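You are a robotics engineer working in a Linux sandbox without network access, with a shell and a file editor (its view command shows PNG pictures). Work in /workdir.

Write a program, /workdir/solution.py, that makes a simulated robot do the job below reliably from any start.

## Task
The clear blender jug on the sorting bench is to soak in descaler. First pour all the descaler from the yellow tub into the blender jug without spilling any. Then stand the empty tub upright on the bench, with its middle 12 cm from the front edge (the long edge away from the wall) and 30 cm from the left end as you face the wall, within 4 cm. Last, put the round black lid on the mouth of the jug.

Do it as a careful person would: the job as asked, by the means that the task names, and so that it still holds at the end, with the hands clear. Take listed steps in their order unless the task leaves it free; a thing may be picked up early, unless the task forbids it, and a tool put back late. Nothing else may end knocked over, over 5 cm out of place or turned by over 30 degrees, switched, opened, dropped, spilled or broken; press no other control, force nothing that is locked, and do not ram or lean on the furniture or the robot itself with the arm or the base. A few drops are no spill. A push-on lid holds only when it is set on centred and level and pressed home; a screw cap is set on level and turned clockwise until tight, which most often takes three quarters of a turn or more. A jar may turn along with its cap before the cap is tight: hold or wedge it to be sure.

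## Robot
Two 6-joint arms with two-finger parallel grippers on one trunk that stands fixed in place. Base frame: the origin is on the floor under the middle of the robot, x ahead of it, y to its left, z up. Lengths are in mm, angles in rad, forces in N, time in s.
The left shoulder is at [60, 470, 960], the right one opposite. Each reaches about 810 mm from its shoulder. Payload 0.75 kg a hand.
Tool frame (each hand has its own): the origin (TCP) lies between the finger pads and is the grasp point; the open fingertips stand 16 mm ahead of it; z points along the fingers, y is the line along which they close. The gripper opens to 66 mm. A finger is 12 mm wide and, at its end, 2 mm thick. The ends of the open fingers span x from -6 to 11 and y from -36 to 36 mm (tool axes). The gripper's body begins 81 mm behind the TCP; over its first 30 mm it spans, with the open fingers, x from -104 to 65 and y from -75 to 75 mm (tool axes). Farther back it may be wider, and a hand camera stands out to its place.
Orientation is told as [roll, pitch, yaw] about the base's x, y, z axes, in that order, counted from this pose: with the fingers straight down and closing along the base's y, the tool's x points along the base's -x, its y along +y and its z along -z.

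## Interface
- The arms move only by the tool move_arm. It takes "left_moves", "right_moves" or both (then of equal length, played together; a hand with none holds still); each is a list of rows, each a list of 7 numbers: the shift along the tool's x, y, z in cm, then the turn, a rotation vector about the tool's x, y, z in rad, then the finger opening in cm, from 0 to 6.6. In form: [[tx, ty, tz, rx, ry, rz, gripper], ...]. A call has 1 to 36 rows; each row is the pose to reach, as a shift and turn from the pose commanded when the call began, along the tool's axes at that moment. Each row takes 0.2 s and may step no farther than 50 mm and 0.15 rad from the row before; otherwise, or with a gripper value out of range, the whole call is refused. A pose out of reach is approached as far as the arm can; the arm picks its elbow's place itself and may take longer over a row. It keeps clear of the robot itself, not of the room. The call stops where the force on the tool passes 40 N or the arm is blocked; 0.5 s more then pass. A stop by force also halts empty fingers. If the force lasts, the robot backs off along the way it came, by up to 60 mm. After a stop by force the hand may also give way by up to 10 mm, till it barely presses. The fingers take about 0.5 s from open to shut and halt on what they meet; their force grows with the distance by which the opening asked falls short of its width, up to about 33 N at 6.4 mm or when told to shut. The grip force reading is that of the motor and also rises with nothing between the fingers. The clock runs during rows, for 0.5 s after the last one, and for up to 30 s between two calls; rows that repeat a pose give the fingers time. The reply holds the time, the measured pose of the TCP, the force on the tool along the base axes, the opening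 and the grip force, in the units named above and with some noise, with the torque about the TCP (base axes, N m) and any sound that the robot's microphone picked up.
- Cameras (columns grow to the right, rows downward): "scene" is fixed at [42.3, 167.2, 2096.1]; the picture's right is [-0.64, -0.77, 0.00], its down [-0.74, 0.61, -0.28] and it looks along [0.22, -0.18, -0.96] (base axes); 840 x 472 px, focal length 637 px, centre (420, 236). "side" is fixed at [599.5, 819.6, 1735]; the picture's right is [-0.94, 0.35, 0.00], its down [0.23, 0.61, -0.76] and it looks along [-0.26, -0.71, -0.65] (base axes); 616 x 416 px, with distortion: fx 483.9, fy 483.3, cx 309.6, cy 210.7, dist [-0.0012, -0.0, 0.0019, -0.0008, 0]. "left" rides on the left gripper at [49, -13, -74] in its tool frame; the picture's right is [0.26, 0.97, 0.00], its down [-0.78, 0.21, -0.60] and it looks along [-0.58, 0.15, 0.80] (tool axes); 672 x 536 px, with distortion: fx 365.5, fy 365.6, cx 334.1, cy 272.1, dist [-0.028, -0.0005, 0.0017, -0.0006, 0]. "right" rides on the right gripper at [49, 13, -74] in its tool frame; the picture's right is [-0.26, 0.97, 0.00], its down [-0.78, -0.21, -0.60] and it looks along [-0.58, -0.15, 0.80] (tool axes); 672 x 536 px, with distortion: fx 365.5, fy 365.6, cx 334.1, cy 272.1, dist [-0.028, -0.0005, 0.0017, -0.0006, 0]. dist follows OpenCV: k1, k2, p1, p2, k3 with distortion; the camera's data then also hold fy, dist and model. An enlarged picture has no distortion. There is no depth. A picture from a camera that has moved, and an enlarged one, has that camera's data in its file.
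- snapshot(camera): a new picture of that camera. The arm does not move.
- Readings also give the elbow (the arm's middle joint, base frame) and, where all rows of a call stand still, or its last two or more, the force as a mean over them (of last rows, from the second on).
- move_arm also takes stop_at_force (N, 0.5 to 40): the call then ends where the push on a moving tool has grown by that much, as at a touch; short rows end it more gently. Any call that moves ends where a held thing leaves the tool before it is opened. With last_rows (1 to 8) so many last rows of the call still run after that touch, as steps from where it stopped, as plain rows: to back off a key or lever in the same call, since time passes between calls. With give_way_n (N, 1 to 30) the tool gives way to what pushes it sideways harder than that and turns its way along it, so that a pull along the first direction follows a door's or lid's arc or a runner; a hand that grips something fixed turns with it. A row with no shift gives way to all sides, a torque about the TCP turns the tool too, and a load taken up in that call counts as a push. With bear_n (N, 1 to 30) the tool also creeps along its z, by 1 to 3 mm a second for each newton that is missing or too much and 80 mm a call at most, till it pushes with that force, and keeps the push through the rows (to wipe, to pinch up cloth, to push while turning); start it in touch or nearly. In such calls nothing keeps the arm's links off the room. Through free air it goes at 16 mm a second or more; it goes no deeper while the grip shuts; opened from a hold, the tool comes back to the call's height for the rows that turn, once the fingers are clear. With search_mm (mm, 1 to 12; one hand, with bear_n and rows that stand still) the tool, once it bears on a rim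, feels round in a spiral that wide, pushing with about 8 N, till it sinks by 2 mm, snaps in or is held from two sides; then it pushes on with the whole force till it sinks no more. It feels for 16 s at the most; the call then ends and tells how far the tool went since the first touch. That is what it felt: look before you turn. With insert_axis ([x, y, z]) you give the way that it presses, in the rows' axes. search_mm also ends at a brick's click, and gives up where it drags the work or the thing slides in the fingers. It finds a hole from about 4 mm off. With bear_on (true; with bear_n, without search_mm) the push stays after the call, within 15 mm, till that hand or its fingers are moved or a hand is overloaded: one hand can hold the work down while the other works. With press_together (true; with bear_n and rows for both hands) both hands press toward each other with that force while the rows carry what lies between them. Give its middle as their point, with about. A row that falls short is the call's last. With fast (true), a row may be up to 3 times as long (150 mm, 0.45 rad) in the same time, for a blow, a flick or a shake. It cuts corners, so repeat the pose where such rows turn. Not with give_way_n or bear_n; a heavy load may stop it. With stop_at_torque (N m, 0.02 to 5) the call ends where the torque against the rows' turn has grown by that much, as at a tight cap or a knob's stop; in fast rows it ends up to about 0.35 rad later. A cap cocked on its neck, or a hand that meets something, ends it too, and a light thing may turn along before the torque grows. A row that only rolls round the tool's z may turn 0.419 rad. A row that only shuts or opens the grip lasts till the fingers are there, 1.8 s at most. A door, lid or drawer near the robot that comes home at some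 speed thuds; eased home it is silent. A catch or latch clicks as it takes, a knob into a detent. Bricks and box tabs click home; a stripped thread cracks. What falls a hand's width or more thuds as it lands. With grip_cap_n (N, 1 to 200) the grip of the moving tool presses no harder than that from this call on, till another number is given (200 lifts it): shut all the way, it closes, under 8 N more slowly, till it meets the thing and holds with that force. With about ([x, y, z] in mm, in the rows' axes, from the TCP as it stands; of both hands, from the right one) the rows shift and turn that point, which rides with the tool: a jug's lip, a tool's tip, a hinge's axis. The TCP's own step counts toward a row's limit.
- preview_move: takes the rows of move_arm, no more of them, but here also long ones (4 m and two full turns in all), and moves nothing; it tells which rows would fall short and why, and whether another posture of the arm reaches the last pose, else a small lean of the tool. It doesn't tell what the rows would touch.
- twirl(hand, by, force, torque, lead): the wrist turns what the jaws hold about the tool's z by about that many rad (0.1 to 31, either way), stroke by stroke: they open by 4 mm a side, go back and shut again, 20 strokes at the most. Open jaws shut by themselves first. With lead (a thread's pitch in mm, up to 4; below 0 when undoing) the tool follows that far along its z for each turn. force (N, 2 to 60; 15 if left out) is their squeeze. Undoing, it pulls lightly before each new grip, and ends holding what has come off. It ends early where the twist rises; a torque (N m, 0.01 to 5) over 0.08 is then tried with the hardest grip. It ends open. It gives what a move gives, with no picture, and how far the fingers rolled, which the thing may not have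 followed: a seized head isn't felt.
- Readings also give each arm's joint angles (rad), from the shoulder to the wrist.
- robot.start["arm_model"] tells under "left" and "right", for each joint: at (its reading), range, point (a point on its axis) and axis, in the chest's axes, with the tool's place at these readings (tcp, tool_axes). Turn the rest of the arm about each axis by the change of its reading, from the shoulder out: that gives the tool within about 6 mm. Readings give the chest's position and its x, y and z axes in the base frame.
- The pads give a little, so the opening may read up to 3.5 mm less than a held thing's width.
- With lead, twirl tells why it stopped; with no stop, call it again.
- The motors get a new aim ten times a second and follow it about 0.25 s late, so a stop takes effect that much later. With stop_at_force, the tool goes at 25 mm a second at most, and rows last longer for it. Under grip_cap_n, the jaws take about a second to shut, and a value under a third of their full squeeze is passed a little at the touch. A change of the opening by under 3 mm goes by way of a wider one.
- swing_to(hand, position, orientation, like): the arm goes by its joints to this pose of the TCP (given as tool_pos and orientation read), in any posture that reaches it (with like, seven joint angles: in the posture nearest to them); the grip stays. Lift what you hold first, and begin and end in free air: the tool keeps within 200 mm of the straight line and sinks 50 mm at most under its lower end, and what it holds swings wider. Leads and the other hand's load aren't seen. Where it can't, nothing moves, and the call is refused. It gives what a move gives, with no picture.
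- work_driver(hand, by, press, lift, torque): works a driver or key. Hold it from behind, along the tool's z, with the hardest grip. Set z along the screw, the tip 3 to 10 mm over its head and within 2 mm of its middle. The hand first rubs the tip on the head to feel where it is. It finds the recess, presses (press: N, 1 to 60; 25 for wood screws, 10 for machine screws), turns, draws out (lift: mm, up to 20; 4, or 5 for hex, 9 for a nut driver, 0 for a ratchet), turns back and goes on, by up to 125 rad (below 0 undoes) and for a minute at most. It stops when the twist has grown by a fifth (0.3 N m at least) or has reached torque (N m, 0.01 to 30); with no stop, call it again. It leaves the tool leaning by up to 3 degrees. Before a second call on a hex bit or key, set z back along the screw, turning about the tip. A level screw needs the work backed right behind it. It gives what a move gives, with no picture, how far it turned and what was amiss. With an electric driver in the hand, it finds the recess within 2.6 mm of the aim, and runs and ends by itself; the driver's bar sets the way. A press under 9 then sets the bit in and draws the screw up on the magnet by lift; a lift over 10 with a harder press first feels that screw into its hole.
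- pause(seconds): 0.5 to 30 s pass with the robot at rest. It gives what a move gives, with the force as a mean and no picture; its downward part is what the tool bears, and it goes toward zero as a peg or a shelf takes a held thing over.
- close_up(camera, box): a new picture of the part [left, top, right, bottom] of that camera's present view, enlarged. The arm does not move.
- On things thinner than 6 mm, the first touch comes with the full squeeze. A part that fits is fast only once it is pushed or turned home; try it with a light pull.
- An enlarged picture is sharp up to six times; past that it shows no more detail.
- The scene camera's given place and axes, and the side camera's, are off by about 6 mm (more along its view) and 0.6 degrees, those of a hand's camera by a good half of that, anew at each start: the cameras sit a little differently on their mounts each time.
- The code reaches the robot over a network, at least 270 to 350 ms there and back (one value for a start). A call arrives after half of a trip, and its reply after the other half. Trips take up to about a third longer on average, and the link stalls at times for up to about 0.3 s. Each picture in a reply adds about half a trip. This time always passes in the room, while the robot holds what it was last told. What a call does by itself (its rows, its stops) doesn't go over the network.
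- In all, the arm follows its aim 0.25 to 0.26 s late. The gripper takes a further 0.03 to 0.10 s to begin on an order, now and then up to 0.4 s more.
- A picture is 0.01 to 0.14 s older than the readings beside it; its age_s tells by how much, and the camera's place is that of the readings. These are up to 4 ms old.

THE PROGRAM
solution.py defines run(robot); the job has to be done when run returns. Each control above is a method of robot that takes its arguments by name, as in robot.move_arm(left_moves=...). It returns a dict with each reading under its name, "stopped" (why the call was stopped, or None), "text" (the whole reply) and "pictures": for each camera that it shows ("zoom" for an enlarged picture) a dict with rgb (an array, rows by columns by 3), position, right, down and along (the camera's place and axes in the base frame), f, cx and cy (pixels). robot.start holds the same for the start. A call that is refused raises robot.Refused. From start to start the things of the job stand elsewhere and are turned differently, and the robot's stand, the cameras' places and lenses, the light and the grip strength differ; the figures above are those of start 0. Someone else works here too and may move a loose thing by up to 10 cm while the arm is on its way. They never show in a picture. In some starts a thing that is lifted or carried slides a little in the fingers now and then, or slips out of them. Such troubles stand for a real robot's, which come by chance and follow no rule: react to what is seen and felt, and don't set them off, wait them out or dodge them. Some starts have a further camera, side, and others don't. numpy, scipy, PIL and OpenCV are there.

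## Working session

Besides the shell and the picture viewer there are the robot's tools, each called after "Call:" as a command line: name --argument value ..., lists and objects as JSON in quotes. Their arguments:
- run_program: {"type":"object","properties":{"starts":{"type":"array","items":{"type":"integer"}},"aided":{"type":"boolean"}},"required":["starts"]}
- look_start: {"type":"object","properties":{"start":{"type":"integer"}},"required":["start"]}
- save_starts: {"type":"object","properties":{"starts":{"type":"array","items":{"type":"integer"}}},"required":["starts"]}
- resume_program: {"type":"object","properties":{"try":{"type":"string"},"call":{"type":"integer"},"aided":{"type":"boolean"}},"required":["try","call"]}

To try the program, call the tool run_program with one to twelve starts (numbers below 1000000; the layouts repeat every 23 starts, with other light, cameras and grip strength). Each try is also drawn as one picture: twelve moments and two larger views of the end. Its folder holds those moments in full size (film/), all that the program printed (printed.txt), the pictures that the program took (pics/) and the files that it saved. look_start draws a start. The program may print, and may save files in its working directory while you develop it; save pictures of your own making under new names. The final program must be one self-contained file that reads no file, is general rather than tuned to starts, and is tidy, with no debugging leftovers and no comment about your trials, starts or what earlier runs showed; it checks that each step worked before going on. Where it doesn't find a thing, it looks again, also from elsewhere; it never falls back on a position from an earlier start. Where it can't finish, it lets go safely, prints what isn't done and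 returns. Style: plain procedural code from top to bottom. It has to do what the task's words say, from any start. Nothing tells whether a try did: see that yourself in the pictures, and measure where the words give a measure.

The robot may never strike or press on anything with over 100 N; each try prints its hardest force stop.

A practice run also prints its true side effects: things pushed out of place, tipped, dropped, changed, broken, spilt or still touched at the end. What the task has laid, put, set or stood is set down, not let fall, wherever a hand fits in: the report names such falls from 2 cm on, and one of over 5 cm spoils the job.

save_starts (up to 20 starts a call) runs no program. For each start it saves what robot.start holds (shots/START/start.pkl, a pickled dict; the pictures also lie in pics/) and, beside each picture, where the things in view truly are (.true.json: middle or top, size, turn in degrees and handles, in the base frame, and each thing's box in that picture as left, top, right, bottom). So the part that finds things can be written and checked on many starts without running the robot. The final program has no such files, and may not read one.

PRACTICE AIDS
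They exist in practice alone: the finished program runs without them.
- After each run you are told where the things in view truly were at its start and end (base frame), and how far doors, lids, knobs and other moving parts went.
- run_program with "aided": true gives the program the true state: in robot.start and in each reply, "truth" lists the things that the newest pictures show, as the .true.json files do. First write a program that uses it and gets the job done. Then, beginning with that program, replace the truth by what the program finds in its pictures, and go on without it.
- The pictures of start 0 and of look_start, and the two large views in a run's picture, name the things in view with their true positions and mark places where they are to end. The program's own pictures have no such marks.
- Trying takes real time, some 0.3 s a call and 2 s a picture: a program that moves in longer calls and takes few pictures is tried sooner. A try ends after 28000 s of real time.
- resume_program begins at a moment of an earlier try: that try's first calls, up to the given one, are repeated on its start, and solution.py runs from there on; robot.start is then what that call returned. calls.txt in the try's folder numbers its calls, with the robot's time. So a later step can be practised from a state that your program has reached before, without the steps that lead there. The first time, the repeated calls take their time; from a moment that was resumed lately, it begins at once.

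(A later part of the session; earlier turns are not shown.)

```bash
cd /workdir; wc -l src/*.py; cat src/a_geom.py; cat src/b_see.py
```

```text
  199 src/a_geom.py
  400 src/b_see.py
  381 src/c_plan.py
  127 src/d_move.py
  121 src/e_look.py
  369 src/f_job.py
 1597 total
"""Pour the descaler from the yellow tub into the blender jug, stand the tub on its spot, put the lid on the jug.

Lengths are in mm and angles in rad. A pose is a pair (position, rotation matrix); a thing's own frame has its
origin in the middle of its underside. The bench's frame has x toward the wall and y to the left.
"""
from functools import cache
from itertools import product

import cv2
import numpy as np
from scipy import ndimage
from scipy.spatial.transform import Rotation, Slerp

UP = np.array([0., 0., 1.])
HANDS = ('left', 'right')
THINGS, LOOSE = ('tub', 'bench', 'jug', 'lid', 'scale'), ('tub', 'jug', 'lid')
ORIGIN = np.zeros(3), np.eye(3)
EXACT = 1e-3
YAWS = np.radians(np.arange(0, 360, 10))

BENCH_Z = 860.
BENCH_HALF = np.array([250., 370.])
TUB_SPOT = np.array([-BENCH_HALF[0] + 120, BENCH_HALF[1] - 300, 0.])
BOARD_BOX = ((155, -195, 280), (260, 175, 530))
SCALE_BOXES = (((-140, -120, 12), (115, 120, 65)), ((-62, -128, 65), (100, 128, 105)),
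               ((100, -20, 65), (135, 20, 165)), ((100, -92, 165), (140, 92, 260)))
TUB_HALF, TUB_HEIGHT, TUB_CORNER, TUB_WALL = np.array([65., 50.]), 80., 9., 2.7
TUB_BOX = np.r_[-TUB_HALF, 0], np.r_[TUB_HALF, TUB_HEIGHT]
JUG_RADIUS, JUG_HEIGHT, JUG_CONE = 70., 205., (28.5, 32.)
JUG_HANDLE = np.array([[80, 0, 182], [95, 0, 180], [107, 0, 165], [106, 0, 135], [104, 0, 105], [90, 0, 87], [75, 0, 80.]])
LID_RADIUS, LID_HEIGHT, LID_SKIRT, LID_FLANGE, KNOB_RADIUS = 74., 39., 12., 27., 25.
BOXES = [('robot', (-300, -610, 700), (180, 610, 833)), ('robot', (-300, -220, 833), (0, 220, 1700)),
         ('bench', np.r_[-BENCH_HALF, -800], np.r_[BENCH_HALF, 0]), ('wall', (250, -600, -800), (450, 600, 2000)),
         ('wall', *BOARD_BOX), ('jug', (55, -10, 70), (120, 10, 192)), ('tub', *TUB_BOX),
         *[('scale', *box) for box in SCALE_BOXES]]
CYLINDERS = [('jug', JUG_RADIUS, JUG_HEIGHT), ('lid', LID_RADIUS, LID_FLANGE), ('lid', KNOB_RADIUS, LID_HEIGHT)]

SHOULDER = {'left': np.array([60., 470., 960.]), 'right': np.array([60., -470., 960.])}
JOINT_LOW = np.array([-2.96, -1.81, 0.035, -2.96, 0.1, -2.96])
JOINT_HIGH = np.array([2.96, 1.22, 2.5, 2.96, 2.19, 2.96])
JOINT_LAG = np.array([0, .006, .0075, .004, .005, 0])
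SHOULDER_LAG, SHOULDER_DROOP = np.outer([2.2e-5, 6e-5], [0, 1, 0, 0, 0, 0])
UPPER_ARM, FOREARM, HAND_LENGTH = np.array([60., 0., 300.]), 300., 200.
HOME = np.array([0, -.337, 1.585, 0, 1.901, 0])
# The slack that is left as the wrist gets farther from the shoulder: a stretched arm reads its friction as a large force.
REACH, REACH_SLACK = (500, 545, 575, 600, 700), (.75, .3, .11, 0, -1)
FINGER_BALLS = np.array([[4.5, 1.5, 11, 5.5], [0, 4, 0, 6], [7, 4, 0, 6], [-3, 7, -14, 8], [8, 7, -14, 8], [-7, 11, -32, 11],
                         [9, 11, -32, 11], [-15, 11, -54, 13], [16, 11, -50, 13], [0, 11, -70, 20]])
FINGER_EDGES = np.array([[[16.5, 17.6, -21.7], [9, 2.8, 14.3]], [[9, -.9, 14.3], [-.1, -.9, 14.3]],
                         [[-.1, -.9, 14.3], [-13.1, 2.7, -21.7]]])
CAMERA, OVER_FINGERS = np.array([49., 0., -74.]), np.array([-.29, 0., .957])
WIDTH = {'tub': TUB_WALL, 'lid': 2 * KNOB_RADIUS}
OPEN = {'tub': 40., 'lid': 66.}
MIDDLE = {'tub': TUB_HEIGHT / 2, 'lid': LID_HEIGHT / 2}
APPROACH, LIFT = 80., 30.


class Trouble(Exception):
    """A step did not work out."""


# ---------------------------------------------------------------- geometry

def turn(axis, angle):
    """Rotation matrices about the x (0), y (1) or z (2) axis."""
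    angle = np.asarray(angle, float)
    i, j = (axis + 1) % 3, (axis + 2) % 3
    R = np.zeros(angle.shape + (3, 3))
    R[..., axis, axis] = 1
    R[..., i, i] = R[..., j, j] = np.cos(angle)
    R[..., j, i] = np.sin(angle)
    R[..., i, j] = -np.sin(angle)
    return R


def rotation(vectors):
    vectors = np.asarray(vectors, float)
    return Rotation.from_rotvec(vectors.reshape(-1, 3)).as_matrix().reshape(vectors.shape + (3,))


def unit(v):
    return v / (np.linalg.norm(v, axis=-1, keepdims=True) + 1e-12)


def compose(a, b):
    """The pose b, given in the frame of pose a, in the frame that a is given in."""
    return a[0] + np.einsum('...ij,...j->...i', a[1], b[0]), a[1] @ b[1]


def inverse(pose):
    R = np.swapaxes(pose[1], -1, -2)
    return -np.einsum('...ij,...j->...i', R, pose[0]), R


def place(pose, points):
    """Points of a pose's frame in the outer frame."""
    return pose[0][..., None, :] + points @ np.swapaxes(pose[1], -1, -2)


def shifted(pose, by):
    return pose[0] + by, pose[1]


def turned(pose, R):
    """The pose turned about its own axes."""
    return pose[0], pose[1] @ R


def middle_of(name, pose):
    return pose[0] + MIDDLE[name] * pose[1][:, 2]


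def on_bench(xy, yaw=0.):
    return np.array([xy[0], xy[1], BENCH_Z]), turn(2, yaw)


def tilt_of(R):
    return np.arccos(np.clip(R[..., 2, 2], -1, 1))


def levelling(R, keep=0.):
    """The rotation that brings the z axis of R back to within the angle keep of upright."""
    return rotation(unit(np.cross(R[..., 2], UP)) * np.maximum(tilt_of(R) - keep, 0)[..., None])


def box_corners(low, high):
    return np.array([[x, y, z] for x in (low[0], high[0]) for y in (low[1], high[1]) for z in (low[2], high[2])], float)


def ring(half_x, half_y, corner, step=.8):
    """Points along a level rectangle with rounded corners, and their outward normals."""
    a = np.linspace(0, np.pi / 2, 25)
    arcs = [np.c_[sx * (half_x - corner) + corner * np.cos(a + k * np.pi / 2),
                  sy * (half_y - corner) + corner * np.sin(a + k * np.pi / 2)]
            for k, (sx, sy) in enumerate(((1, 1), (-1, 1), (-1, -1), (1, -1)))]
    line = np.concatenate(arcs + [arcs[0][:1]])
    length = np.r_[0, np.cumsum(np.linalg.norm(np.diff(line, axis=0), axis=1))]
    s = np.linspace(0, length[-1], int(length[-1] / step), endpoint=False)
    points = np.c_[np.interp(s, length, line[:, 0]), np.interp(s, length, line[:, 1]), 0 * s]
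    return points, np.cross(unit(np.roll(points, -1, 0) - np.roll(points, 1, 0)), UP)


# ---------------------------------------------------------------- the arms' kinematics and shape

def forward(hand, q):
    """The tool's pose, the elbow and the wrist at the joint angles q."""
    waist = turn(2, q[..., 0])
    fore = waist @ turn(1, q[..., 1] + q[..., 2])
    elbow = SHOULDER[hand] + waist @ turn(1, q[..., 1]) @ UPPER_ARM
    wrist = elbow + FOREARM * fore[..., 2]
    R = fore @ turn(2, q[..., 3]) @ turn(1, q[..., 4]) @ turn(2, q[..., 5])
    return (wrist + HAND_LENGTH * R[..., 2], R), elbow, wrist


def solve(hand, pose):
    """Joint angles for a tool pose, and the slack: the way left to a joint's limit or the end of the reach."""
    w = pose[0] - HAND_LENGTH * pose[1][..., 2] - SHOULDER[hand]
    out, reach = np.hypot(w[..., 0], w[..., 1]), np.linalg.norm(w, axis=-1)
    upper, crank = np.linalg.norm(UPPER_ARM), np.arctan2(UPPER_ARM[0], UPPER_ARM[2])
    bend = np.arccos(np.clip((reach ** 2 - upper ** 2 - FOREARM ** 2) / (2 * upper * FOREARM), -1, 1))
    q0 = np.arctan2(w[..., 1], w[..., 0])
    q1 = np.arctan2(out, w[..., 2]) - np.arctan2(FOREARM * np.sin(bend), upper + FOREARM * np.cos(bend)) - crank
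    M = np.swapaxes(turn(2, q0) @ turn(1, q1 + bend + crank), -1, -2) @ pose[1]
    q = np.stack([q0, q1, bend + crank, np.arctan2(M[..., 1, 2], M[..., 0, 2]), tilt_of(M),
                  np.arctan2(M[..., 2, 1], -M[..., 2, 0])], -1)
    return q, np.minimum(np.minimum(q - JOINT_LOW, JOINT_HIGH - q).min(-1), np.interp(reach, REACH, REACH_SLACK))


def trailing(hand, q, sides):
    """How far the joints trail their command: friction holds each back by the side it moves to, and a long arm droops."""
    out = np.linalg.norm((forward(hand, q)[2] - SHOULDER[hand])[..., :2], axis=-1)[..., None]
    return sides * (JOINT_LAG + out * SHOULDER_LAG) - (out - 160) * SHOULDER_DROOP


def finger_balls(opening):
    """Balls (x, y, z, radius) round the fingers, in the tool's frame."""
    finger = FINGER_BALLS + [0, opening / 2, 0, 0]
    return np.r_[finger, finger * [1, -1, 1, 1]]


def palm_balls(hand):
    rail = [[x, y, -88, 18] for x in (-14, 10) for y in (-60, -30, 0, 30, 60)]
    body = [[-88, 0, -105, 32], [-48, 0, -112, 22], [0, 0, -120, 34], [0, 0, -160, 34], [0, 0, -200, 34]]
    camera = [[53, 14 if hand == 'right' else -14, -80, 16]]
    return np.array(rail + body + camera, float)


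def hand_balls(hand, opening):
    return np.r_[palm_balls(hand), finger_balls(opening)]


def arm_balls(hand, q, tool_balls):
    """Centres and radii of balls round the arm and round the given balls of the tool's frame."""
    tool, elbow, wrist = forward(hand, q)
    fore = wrist[..., None, :] + np.linspace(.125, 1, 8)[:, None] * (elbow - wrist)[..., None, :]
    upper = SHOULDER[hand] + np.linspace(.2, .8, 4)[:, None] * (elbow - SHOULDER[hand])[..., None, :]
    radii = np.r_[tool_balls[:, 3], 42, 50, [30] * 5, 45, [38] * 4]
    return np.concatenate([place(tool, tool_balls[:, :3]), fore, upper], -2), radii


# ---------------------------------------------------------------- pictures

def project(pic, points):
    d = points - np.array(pic['position'])
    depth = np.maximum(d @ pic['along'], 1e-3)
    x, y = d @ pic['right'] / depth, d @ pic['down'] / depth
    if pic.get('dist') is not None:
        k1, k2, p1, p2, k3 = pic['dist']
        r2 = np.minimum(x * x + y * y, 4)
        gain = 1 + k1 * r2 + k2 * r2 ** 2 + k3 * r2 ** 3
        x, y = x * gain + 2 * p1 * x * y + p2 * (r2 + 2 * x * x), y * gain + p1 * (r2 + 2 * y * y) + 2 * p2 * x * y
    return np.stack([pic['cx'] + pic['f'] * x, pic['cy'] + pic.get('fy', pic['f']) * y], -1)


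def carried(pic, pose):
    """The picture with its camera, given in the frame of a pose, in the outer frame."""
    axes = {axis: pose[1] @ pic[axis] for axis in ('right', 'down', 'along')}
    return dict(pic, position=pose[0] + pose[1] @ pic['position'], **axes)


def sample(image, uv):
    """The image's values at the pixel places uv; not a number outside it."""
    if image.ndim == 3:
        return np.stack([sample(image[..., k], uv) for k in range(image.shape[2])], -1)
    return ndimage.map_coordinates(image, [uv[..., 1] - .5, uv[..., 0] - .5], order=1, cval=np.nan)


def smooth(pic, sigma=.7):
    return cv2.GaussianBlur(pic['rgb'].astype(np.float32), (0, 0), sigma)


def yellowness(rgb):
    low, high = np.minimum(rgb[..., 0], rgb[..., 1]), np.maximum(rgb[..., 0], rgb[..., 1])
    return (2 * low - high - rgb[..., 2]) / (low + 12)


def tones(rgb):
    """Log brightness, redness and lack of blue: the last two hardly change with light and shade."""
    log = np.log(rgb + 5)
    return np.stack([log.mean(-1), log[..., 0] - log[..., 1], log[..., 1] - log[..., 2]], -1)


def hidden(eye, points, balls):
    """Which points lie behind one of the balls (centres, radii)."""
    ray, to_ball = points - eye, balls[0] - eye
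    along, square = unit(ray) @ to_ball.T, (to_ball ** 2).sum(1)
    ahead = (along > 0) & (along < np.linalg.norm(ray, axis=-1)[..., None]) & (square > balls[1] ** 2)
    return (ahead & (square - along ** 2 < balls[1] ** 2)).any(-1)


def silhouette(pic, pose, boxes, shape, to_pixels):
    """A mask of the boxes as they fall on the bench's plane, seen from the camera."""
    eye, mask = np.array(pic['position']), np.zeros(shape, np.uint8)
    for box in boxes:
        ray = place(pose, box_corners(*box)) - eye
        corners = to_pixels(eye + ray * (BENCH_Z - eye[2]) / ray[:, 2:])
        cv2.fillConvexPoly(mask, cv2.convexHull(np.round(corners).astype(np.int32)), 1)
    return mask > 0


# ---------------------------------------------------------------- fitting a thing's outline to a picture

def prism_outline(eye, edge, bottom, top, rounding=0., taper=0.):
    """Outline points of an upright prism seen from eye, with the direction that leads out of the outline.

    Its top edge is rounded by rounding, and its bottom edge is drawn in by taper.
    """
    points, out = edge
    facing = np.sum((eye - points) * out, 1) > 0
    upper, lower = facing != (eye[2] > top - rounding), facing != (eye[2] < bottom)
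    tops, bottoms = points - rounding * out + (top - rounding) * UP, points - taper * out + bottom * UP
    X, along = [tops[upper], bottoms[lower]], [np.cross(UP, out[upper]), np.cross(UP, out[lower])]
    away = [out[upper] + UP, out[lower] - UP]
    heights = np.arange(bottom + .5, top - rounding, .5)[:, None]
    for i in np.nonzero(facing != np.roll(facing, 1))[0]:
        inward = taper * (top - rounding - heights) / (top - rounding - bottom)
        X.append((points[i] + points[i - 1]) / 2 - inward * out[i] + heights * UP)
        along.append(UP + 0 * heights)
        away.append(out[i] + 0 * heights)
    X, along, away = np.concatenate(X), np.concatenate(along), np.concatenate(away)
    normal = unit(np.cross(along, X - eye))
    normal *= np.sign(np.sum(normal * away, 1))[:, None]
    X[:upper.sum()] += rounding * normal[:upper.sum()]
    return X, normal


def tub_outline(eye):
    return prism_outline(eye, ring(*TUB_HALF, TUB_CORNER), 0, TUB_HEIGHT)


def lid_outline(eye):
    """The edges of the lid's flange and skirt and, from near by, of its knob, whose foot merges with its mirror image."""
    def steepness(X):
        return np.arctan2(eye[2] - X[:, 2], np.sum((eye - X) * unit(X * (1 - UP)), 1))

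    flange = prism_outline(eye, ring(*[LID_RADIUS] * 3), LID_SKIRT, LID_FLANGE, 8, 2.5)
    skirt = prism_outline(eye, ring(*[LID_RADIUS - 14] * 3), 0, LID_SKIRT)
    knob = prism_outline(eye, ring(*[KNOB_RADIUS] * 3, .4), LID_FLANGE + 2.5, LID_HEIGHT, 3.5, 1)
    behind_knob = hidden(eye, flange[0], (LID_FLANGE * UP[None], np.array([KNOB_RADIUS + 2])))
    shown = np.r_[~behind_knob & ((flange[0][:, 2] > LID_SKIRT) | (steepness(flange[0]) > .75)),
                  (skirt[0][:, 2] == 0) & (steepness(skirt[0]) < .75),
                  ((knob[0][:, 2] > LID_FLANGE + 2.5) | (unit(knob[0] * (1 - UP)) @ unit(eye) < .55)) & (eye[2] < 500)]
    return np.r_[flange[0], skirt[0], knob[0]][shown], np.r_[flange[1], skirt[1], knob[1]][shown]


def rim_outline(eye):
    """The part of the jug's rim that is not seen against the jug's own wall."""
    points, out = ring(*[JUG_RADIUS] * 3)
    points = points + JUG_HEIGHT * UP
    clear = np.sum(unit(eye - points) * out, 1) < .05
    return points[clear], out[clear]


def cone_outline(eye):
    points, out = ring(*[JUG_CONE[0]] * 3)
    return points + JUG_CONE[1] * UP, out


def finger_outline(eye, opening):
    """The edges of the fingers that stand out in the hand's own camera."""
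    X, normals = [], []
    for mirror in ([1, 1, 1], [1, -1, 1]):
        middle = np.array([0, opening / 2 + 5, -15]) * mirror
        for start, end in (FINGER_EDGES + [0, opening / 2, 0]) * mirror:
            X.append(np.linspace(start, end, 40)[3:-3])
            normal = unit(np.cross(end - start, X[-1] - eye))
            normals.append(normal * np.sign(np.sum((X[-1] - middle) * normal, 1))[:, None])
    return np.concatenate(X), np.concatenate(normals)


def yellow_step(inside, outside):
    """How much a change of colour looks like the edge of the tub."""
    drop = yellowness(inside) - yellowness(outside)
    return np.where(yellowness(inside) > .3, np.minimum(drop, .6), 0) * 4


def dark_step(inside, outside):
    """How much a change of colour looks like the edge of a black thing."""
    change = tones(outside) - tones(inside)
    light = np.maximum(change[..., 0], -.5 * change[..., 0])
    colourless = np.linalg.norm(tones(inside)[..., 1:], axis=-1) < .45
    return (1.5 * light + 3 * np.linalg.norm(change[..., 1:], axis=-1)) * colourless


def glass_step(inside, outside):
    """How much a change of colour looks like the edge of greyish glass."""
    change = tones(outside) - tones(inside)
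    return 12 * (change[..., 1] + change[..., 2])


def steel_step(inside, outside):
    return 2 * (tones(inside) - tones(outside))[..., 0]


# For each feature: its outline, the look of its edge, and how much of the outline a good fit must have on edges.
FEATURES = {'tub': (tub_outline, yellow_step, .55), 'lid': (lid_outline, dark_step, .5),
            'cone': (cone_outline, steel_step, .7), 'rim': (rim_outline, glass_step, .55)}


def outline_in_view(pic, pose, outline, balls):
    """Evenly spread outline points that the picture can show: in the thing's frame, in pixels, and their normals there."""
    X, normal = outline(pose[1].T @ (pic['position'] - pose[0]))
    uv = project(pic, place(pose, X))
    across = project(pic, place(pose, X + .1 * normal)) - uv
    size = np.array(pic['rgb'].shape[1::-1])
    shown = np.sort(np.unique(uv // 6 @ [1, size[0]], return_index=True)[1])
    shown = shown[(uv[shown] > 6).all(1) & (uv[shown] < size - 6).all(1)]
    shown = shown[~hidden(pic['position'], place(pose, X[shown]), balls)]
    return X[shown], uv[shown], unit(across[shown])


def moved(pose, pivot, change):
    """The pose shifted by change[:3] and turned by change[3:] about its point pivot."""
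    R = rotation(change[..., 3:]) @ pose[1]
    return pose[0] + change[..., :3] + pose[1] @ pivot - R @ pivot, R


def fit(pic, pose, outline, step, balls, shift, lean):
    """Fit an outline to the picture's edges, near a pose that is known to about shift (mm) and lean (rad).

    Returns the pose and the share of the visible outline that lies on an edge of the right kind.
    """
    spread = np.r_[np.broadcast_to(shift, 3), np.broadcast_to(lean, 3)].astype(float)
    X, uv, across = outline_in_view(pic, pose, outline, balls)
    if len(X) < 15:
        return pose, 0.
    pivot = X.mean(0)
    pixel = np.linalg.norm(place(pose, X) - pic['position'], axis=1).mean() / pic['f']
    rgb, rng = smooth(pic), np.random.default_rng(0)

    # A random search, narrowing round the best tries, brings the outline close to the edges.
    change, scatter = np.zeros(6), np.diag(spread ** 2)
    for gap in np.maximum(spread[:2].max() * np.array([.4, .3, .2, .12, .08]) / pixel, 2):
        X, uv, across = outline_in_view(pic, moved(pose, pivot, change), outline, balls)
        if len(X) < 15:
            return pose, 0.
        X, across = X[::1 + len(X) // 80], across[::1 + len(X) // 80]
        tries = rng.multivariate_normal(change, scatter, 1000)
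        uv = project(pic, place(moved(pose, pivot, tries), X))
        blurred = smooth(pic, gap / 2)
        score = np.tanh(np.nan_to_num(step(sample(blurred, uv - gap * across), sample(blurred, uv + gap * across))))
        best = tries[np.argsort(.003 * ((tries / spread) ** 2).sum(1) - score.mean(1))[:25]]
        change, scatter = best[:8].mean(0), np.cov(best.T) + np.diag((.04 * spread) ** 2)

    # Least squares on the nearest edges then settles it.
    for window in (max(3 / pixel, 3), max(1.5 / pixel, 3), 3):
        X, uv, across = outline_in_view(pic, moved(pose, pivot, change), outline, balls)
        if len(X) < 15:
            return pose, 0.
        offsets = np.arange(-window - 2, window + 2.1, .25)
        colours = sample(rgb, uv[:, None] + offsets[:, None] * across[:, None])
        strength = np.nan_to_num(step(colours[:, :-16], colours[:, 16:]))
        slope = np.nan_to_num(np.linalg.norm(colours[:, 4:-12] - colours[:, 12:-4], axis=-1))
        edge = (np.maximum(strength, 0) * slope).argmax(1)
        found = strength[np.arange(len(X)), edge] > .3
        target = uv + offsets[8 + edge][:, None] * across
        width = max(1.5, window / 2, .5 / pixel)
        for _ in range(4):
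            nudged = moved(pose, pivot, change + np.r_[np.zeros((1, 6)), 1e-4 * np.eye(6)])
            miss = np.sum((project(pic, place(nudged, X)) - target) * across, -1)
            jacobian = (miss[1:] - miss[0]) / 1e-4
            weighted = jacobian * found / (1 + (miss[0] / width) ** 2) ** 2 / (2 * width) ** 2
            change = change - np.linalg.solve(weighted @ jacobian.T + np.diag(spread ** -2),
                                              weighted @ miss[0] + change / spread ** 2)
    return moved(pose, pivot, change), float(np.mean(found & (np.abs(miss[0]) < max(2, 1 / pixel))))


def match(pic, feature, pose, balls, shift, lean=EXACT, widen=False):
    """The pose in which a feature shows near the given one, or None. With widen, a much better one may lie farther off."""
    outline, step, least = FEATURES[feature]
    best, quality = fit(pic, pose, outline, step, balls, shift, lean)
    if widen and quality < .8:
        far, far_quality = fit(pic, pose, outline, step, balls, np.multiply(shift, 3), np.multiply(lean, 4))
        if far_quality > quality + .2:
            best, quality = far, far_quality
    return best if quality > least else None


def shows_liquid(pic, tub, balls):
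    """Whether enough of the tub's floor is in view and looks grey, as it does through the descaler."""
    eye = place(inverse(tub), pic['position'][None])[0]
    floor = np.array([[x, y, TUB_WALL] for x in range(-55, 56, 5) for y in range(-40, 41, 5)])
    at_rim = floor + (eye - floor) * (TUB_HEIGHT - TUB_WALL) / (eye[2] - TUB_WALL)
    floor = place(tub, floor[(np.abs(at_rim[:, :2]) < TUB_HALF - 10).all(1)])
    floor = floor[~hidden(pic['position'], floor, balls)]
    return len(floor) > 40 and np.median(yellowness(sample(smooth(pic), project(pic, floor)))) < .3


def share_in_view(eye, feature, pose, balls):
    points = place(pose, FEATURES[feature][0](pose[1].T @ (eye - pose[0]))[0])
    return 1 - hidden(eye, points, balls).mean()


# ---------------------------------------------------------------- finding things in a picture of the whole bench

def plan_view(pic, frame, half, cell):
    """The picture laid on a level plane: its colours, and where each cell lies. Rows run along the frame's x."""
    x, y = np.meshgrid(np.arange(-half[0], half[0] + 1, cell), np.arange(-half[1], half[1] + 1, cell), indexing='ij')
    points = frame[0] + np.stack([x, y, 0 * x], -1) @ frame[1].T
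    return sample(smooth(pic), project(pic, points)), points


def disc_mean(values, inner, outer, cell):
    """The mean of the known values in a ring round each cell; not a number where few are known."""
    r = np.hypot(*np.mgrid[-outer:outer + 1:cell, -outer:outer + 1:cell])
    kernel = ((r >= inner) & (r <= outer)).astype(np.float64)
    total, count = (cv2.filter2D(v, -1, kernel / kernel.sum(), borderType=cv2.BORDER_CONSTANT)
                    for v in (np.nan_to_num(values).astype(np.float64), np.isfinite(values).astype(np.float64)))
    return np.where(count > .3, total / np.maximum(count, .3), np.nan)


def best_cells(score, least, margin=0):
    """The cells of the highest peaks of a score, best first; they lie at least margin cells from its border."""
    score = np.nan_to_num(score, nan=-np.inf)
    peaks = np.argwhere((score == ndimage.maximum_filter(score, 15)) & (score > least))
    peaks = [tuple(cell) for cell in peaks if (cell >= margin).all() and (cell + margin < score.shape).all()]
    return sorted(peaks, key=lambda cell: -score[cell])[:3]


def find_tub(pic):
    """The upright tub's rough pose: the yellow patch that best matches its outline."""
    frame, half, cell = on_bench((550, 0)), (450, 700), 4
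    rgb, points = plan_view(pic, frame, half, cell)
    yellow = np.nan_to_num(yellowness(rgb))
    labels, count = ndimage.label(cv2.dilate((yellow > max(.25, .55 * np.sort(yellow, None)[-100])).astype(np.uint8), None))
    eye, box = np.array(pic['position']), (np.r_[2 - TUB_HALF, 0], np.r_[TUB_HALF - 2, TUB_HEIGHT])
    best, tub = .6, None
    for label in np.nonzero(np.bincount(labels.ravel())[1:] > 100)[0] + 1:
        patch = np.zeros(labels.shape, np.uint8)
        cv2.fillConvexPoly(patch, cv2.convexHull(np.argwhere(labels == label)[:, ::-1].astype(np.int32)), 1)
        patch = cv2.erode(patch, None) > 0
        ray = points[patch].mean(0) - eye
        middle = eye + ray * (BENCH_Z + .55 * TUB_HEIGHT - eye[2]) / ray[2]
        for yaw in np.radians(np.arange(0, 180, 4)):
            pose = on_bench(middle, yaw)
            mask = silhouette(pic, pose, [box], patch.shape, lambda p: ((p - points[0, 0]) / cell)[:, 1::-1])
            overlap = (mask & patch).sum() / (mask | patch).sum()
            if overlap > best:
                best, tub = overlap, pose
    return tub


def wood_tone(pic, near):
    """The bench's tones, from the warm-coloured surroundings of a point on it."""
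    rgb, points = plan_view(pic, on_bench(near), (170, 170), 4)
    tone = tones(rgb)[(np.linalg.norm(points - near, axis=-1) > 90) & (yellowness(rgb) < .3)]
    warmth = tone[:, 1] + tone[:, 2]
    low, high = np.percentile(warmth, [35, 75])
    return np.median(tone[(warmth >= low) & (warmth <= high)], 0)


def woodness(rgb, wood):
    off = tones(rgb) - wood
    off[..., 0] = np.maximum(off[..., 0] - .15, -.3 * off[..., 0])
    return np.exp(-((off / [.25, .06, .14]) ** 2).sum(-1) / 2)


def wood_edge(rgb, wood):
    """For each row, the share of its cells where the wood of the rows before it ends."""
    rgb = ndimage.uniform_filter1d(np.nan_to_num(rgb), 15, axis=1)
    tone = tones(rgb)
    change = np.linalg.norm((np.roll(tone, -1, 0) - np.roll(tone, 1, 0)) * [1, 3, 3], axis=-1)
    return (change / (change + .08) * np.roll(woodness(rgb, wood), 3, 0) * np.roll(rgb[..., 0] > 0, -2, 0)).mean(1)


def find_bench(pic, wood):
    """The bench top's pose: the rectangle of its size that holds the most wood, set on its front and side edges."""
    best, bench = .1, None
    for yaw in np.radians(np.arange(-81, 82, 3)):
        frame = on_bench((550, 0), yaw)
        rgb, points = plan_view(pic, frame, BENCH_HALF + 450, 10)
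        score = ndimage.uniform_filter(np.nan_to_num(woodness(rgb, wood) - .3), np.round(BENCH_HALF / 5), mode='constant')
        if score.max() > best:
            best, bench = score.max(), (points[best_cells(score, 0)[0]], frame[1])
    if bench is None:
        return None
    best, rough, slack = .4, bench, 90
    bench = None
    for yaw in np.radians(np.arange(-5, 5.1, .5)):
        frame = rough[0], rough[1] @ turn(2, yaw)
        rgb, _ = plan_view(pic, frame, BENCH_HALF + slack, 2)
        lengthwise, crosswise = rgb[:, slack // 2:-slack // 2], rgb[slack // 2:-slack // 2].swapaxes(0, 1)
        depth = wood_edge(lengthwise[::-1], wood)[::-1][:slack + 1] + .3 * wood_edge(lengthwise, wood)[-slack - 1:]
        width = wood_edge(crosswise[::-1], wood)[::-1][:slack + 1] + wood_edge(crosswise, wood)[-slack - 1:]
        if depth[3:-3].max() + width[3:-3].max() > best:
            best = depth[3:-3].max() + width[3:-3].max()
            bench = compose(frame, (np.r_[depth[3:-3].argmax(), width[3:-3].argmax(), 0] * 2. - (slack - 6) * (1 - UP),
                                    np.eye(3)))
    return bench


def bench_view(pic, bench, height, balls):
    """A plan view over the bench at a height, with what the arms and the breaker board hide marked as unknown."""
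    rgb, points = plan_view(pic, shifted(bench, height * UP), BENCH_HALF, 4)
    eye = np.array(pic['position'])
    grow = (BENCH_Z + height - eye[2]) / (BENCH_Z - eye[2])
    board = silhouette(pic, bench, [BOARD_BOX], rgb.shape[:2],
                       lambda p: ((eye + (p - eye) * grow - points[0, 0]) @ bench[1] / 4)[:, 1::-1])
    rgb[board | hidden(eye, points, balls)] = np.nan
    return rgb, points


def likely_jugs(pic, bench, balls):
    """Rough places of the jug, the likeliest first: its bright steel cone shows in a dark ring."""
    rgb, points = bench_view(pic, bench, JUG_CONE[1], balls)
    light = tones(rgb)[..., 0]
    around = disc_mean(light, 34, 48, 4)
    uneven = np.sqrt(np.maximum(disc_mean(light ** 2, 34, 48, 4) - around ** 2, 0))
    score = np.minimum(disc_mean(light, 0, 16, 4), disc_mean(light, 16, 24, 4)) - around - uneven
    return [on_bench(points[cell]) for cell in best_cells(score, .15, 6)]


def handle_yaw(pic, jug):
    """The way the jug's black handle points."""
    yaws, light = np.radians(np.arange(0, 360, 3)), tones(smooth(pic))[..., 0]
    beside = [sample(light, project(pic, place((jug[0], turn(2, yaws + by)), JUG_HANDLE))) for by in (0, -.25, .25)]
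    return yaws[np.nan_to_num(np.minimum(beside[1], beside[2]) - beside[0] * 1.3).mean(1).argmax()]


def likely_lids(pic, bench, wood, balls):
    """Rough places of the lid, the likeliest first: a dark, colourless disc with wood round it."""
    rgb, points = bench_view(pic, bench, 20, balls)
    off = tones(rgb) - wood
    black = np.clip(-(off[..., 1] + off[..., 2]) / (.5 * wood[1:].sum()), 0, 1) * np.clip(-off[..., 0] / .4, 0, 1)
    inside = np.minimum(disc_mean(black, 0, 40, 4), disc_mean(black, 40, 68, 4))
    return [on_bench(points[cell]) for cell in best_cells(inside - disc_mean(black, 80, 100, 4), .25, 4)]


def find_scale(pic, bench, wood, balls, things):
    """The scale's pose: its outline covers the part of the bench where neither wood nor another thing shows."""
    rgb, points = bench_view(pic, bench, 0, balls)
    value = np.nan_to_num(.5 - woodness(rgb, wood))
    for thing in things:
        value[np.linalg.norm(points - thing[0], axis=-1) < 90] = 0
    poses = [compose(bench, (np.array([x, y, 0.]), np.eye(3))) for x in range(-180, 111, 6) for y in range(-300, 301, 6)]
    totals = [value[silhouette(pic, pose, SCALE_BOXES, value.shape,
                               lambda p: ((p - points[0, 0]) @ bench[1] / 4)[:, 1::-1])].sum() for pose in poses]
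    return poses[np.argmax(totals)] if max(totals) > 500 else None
```

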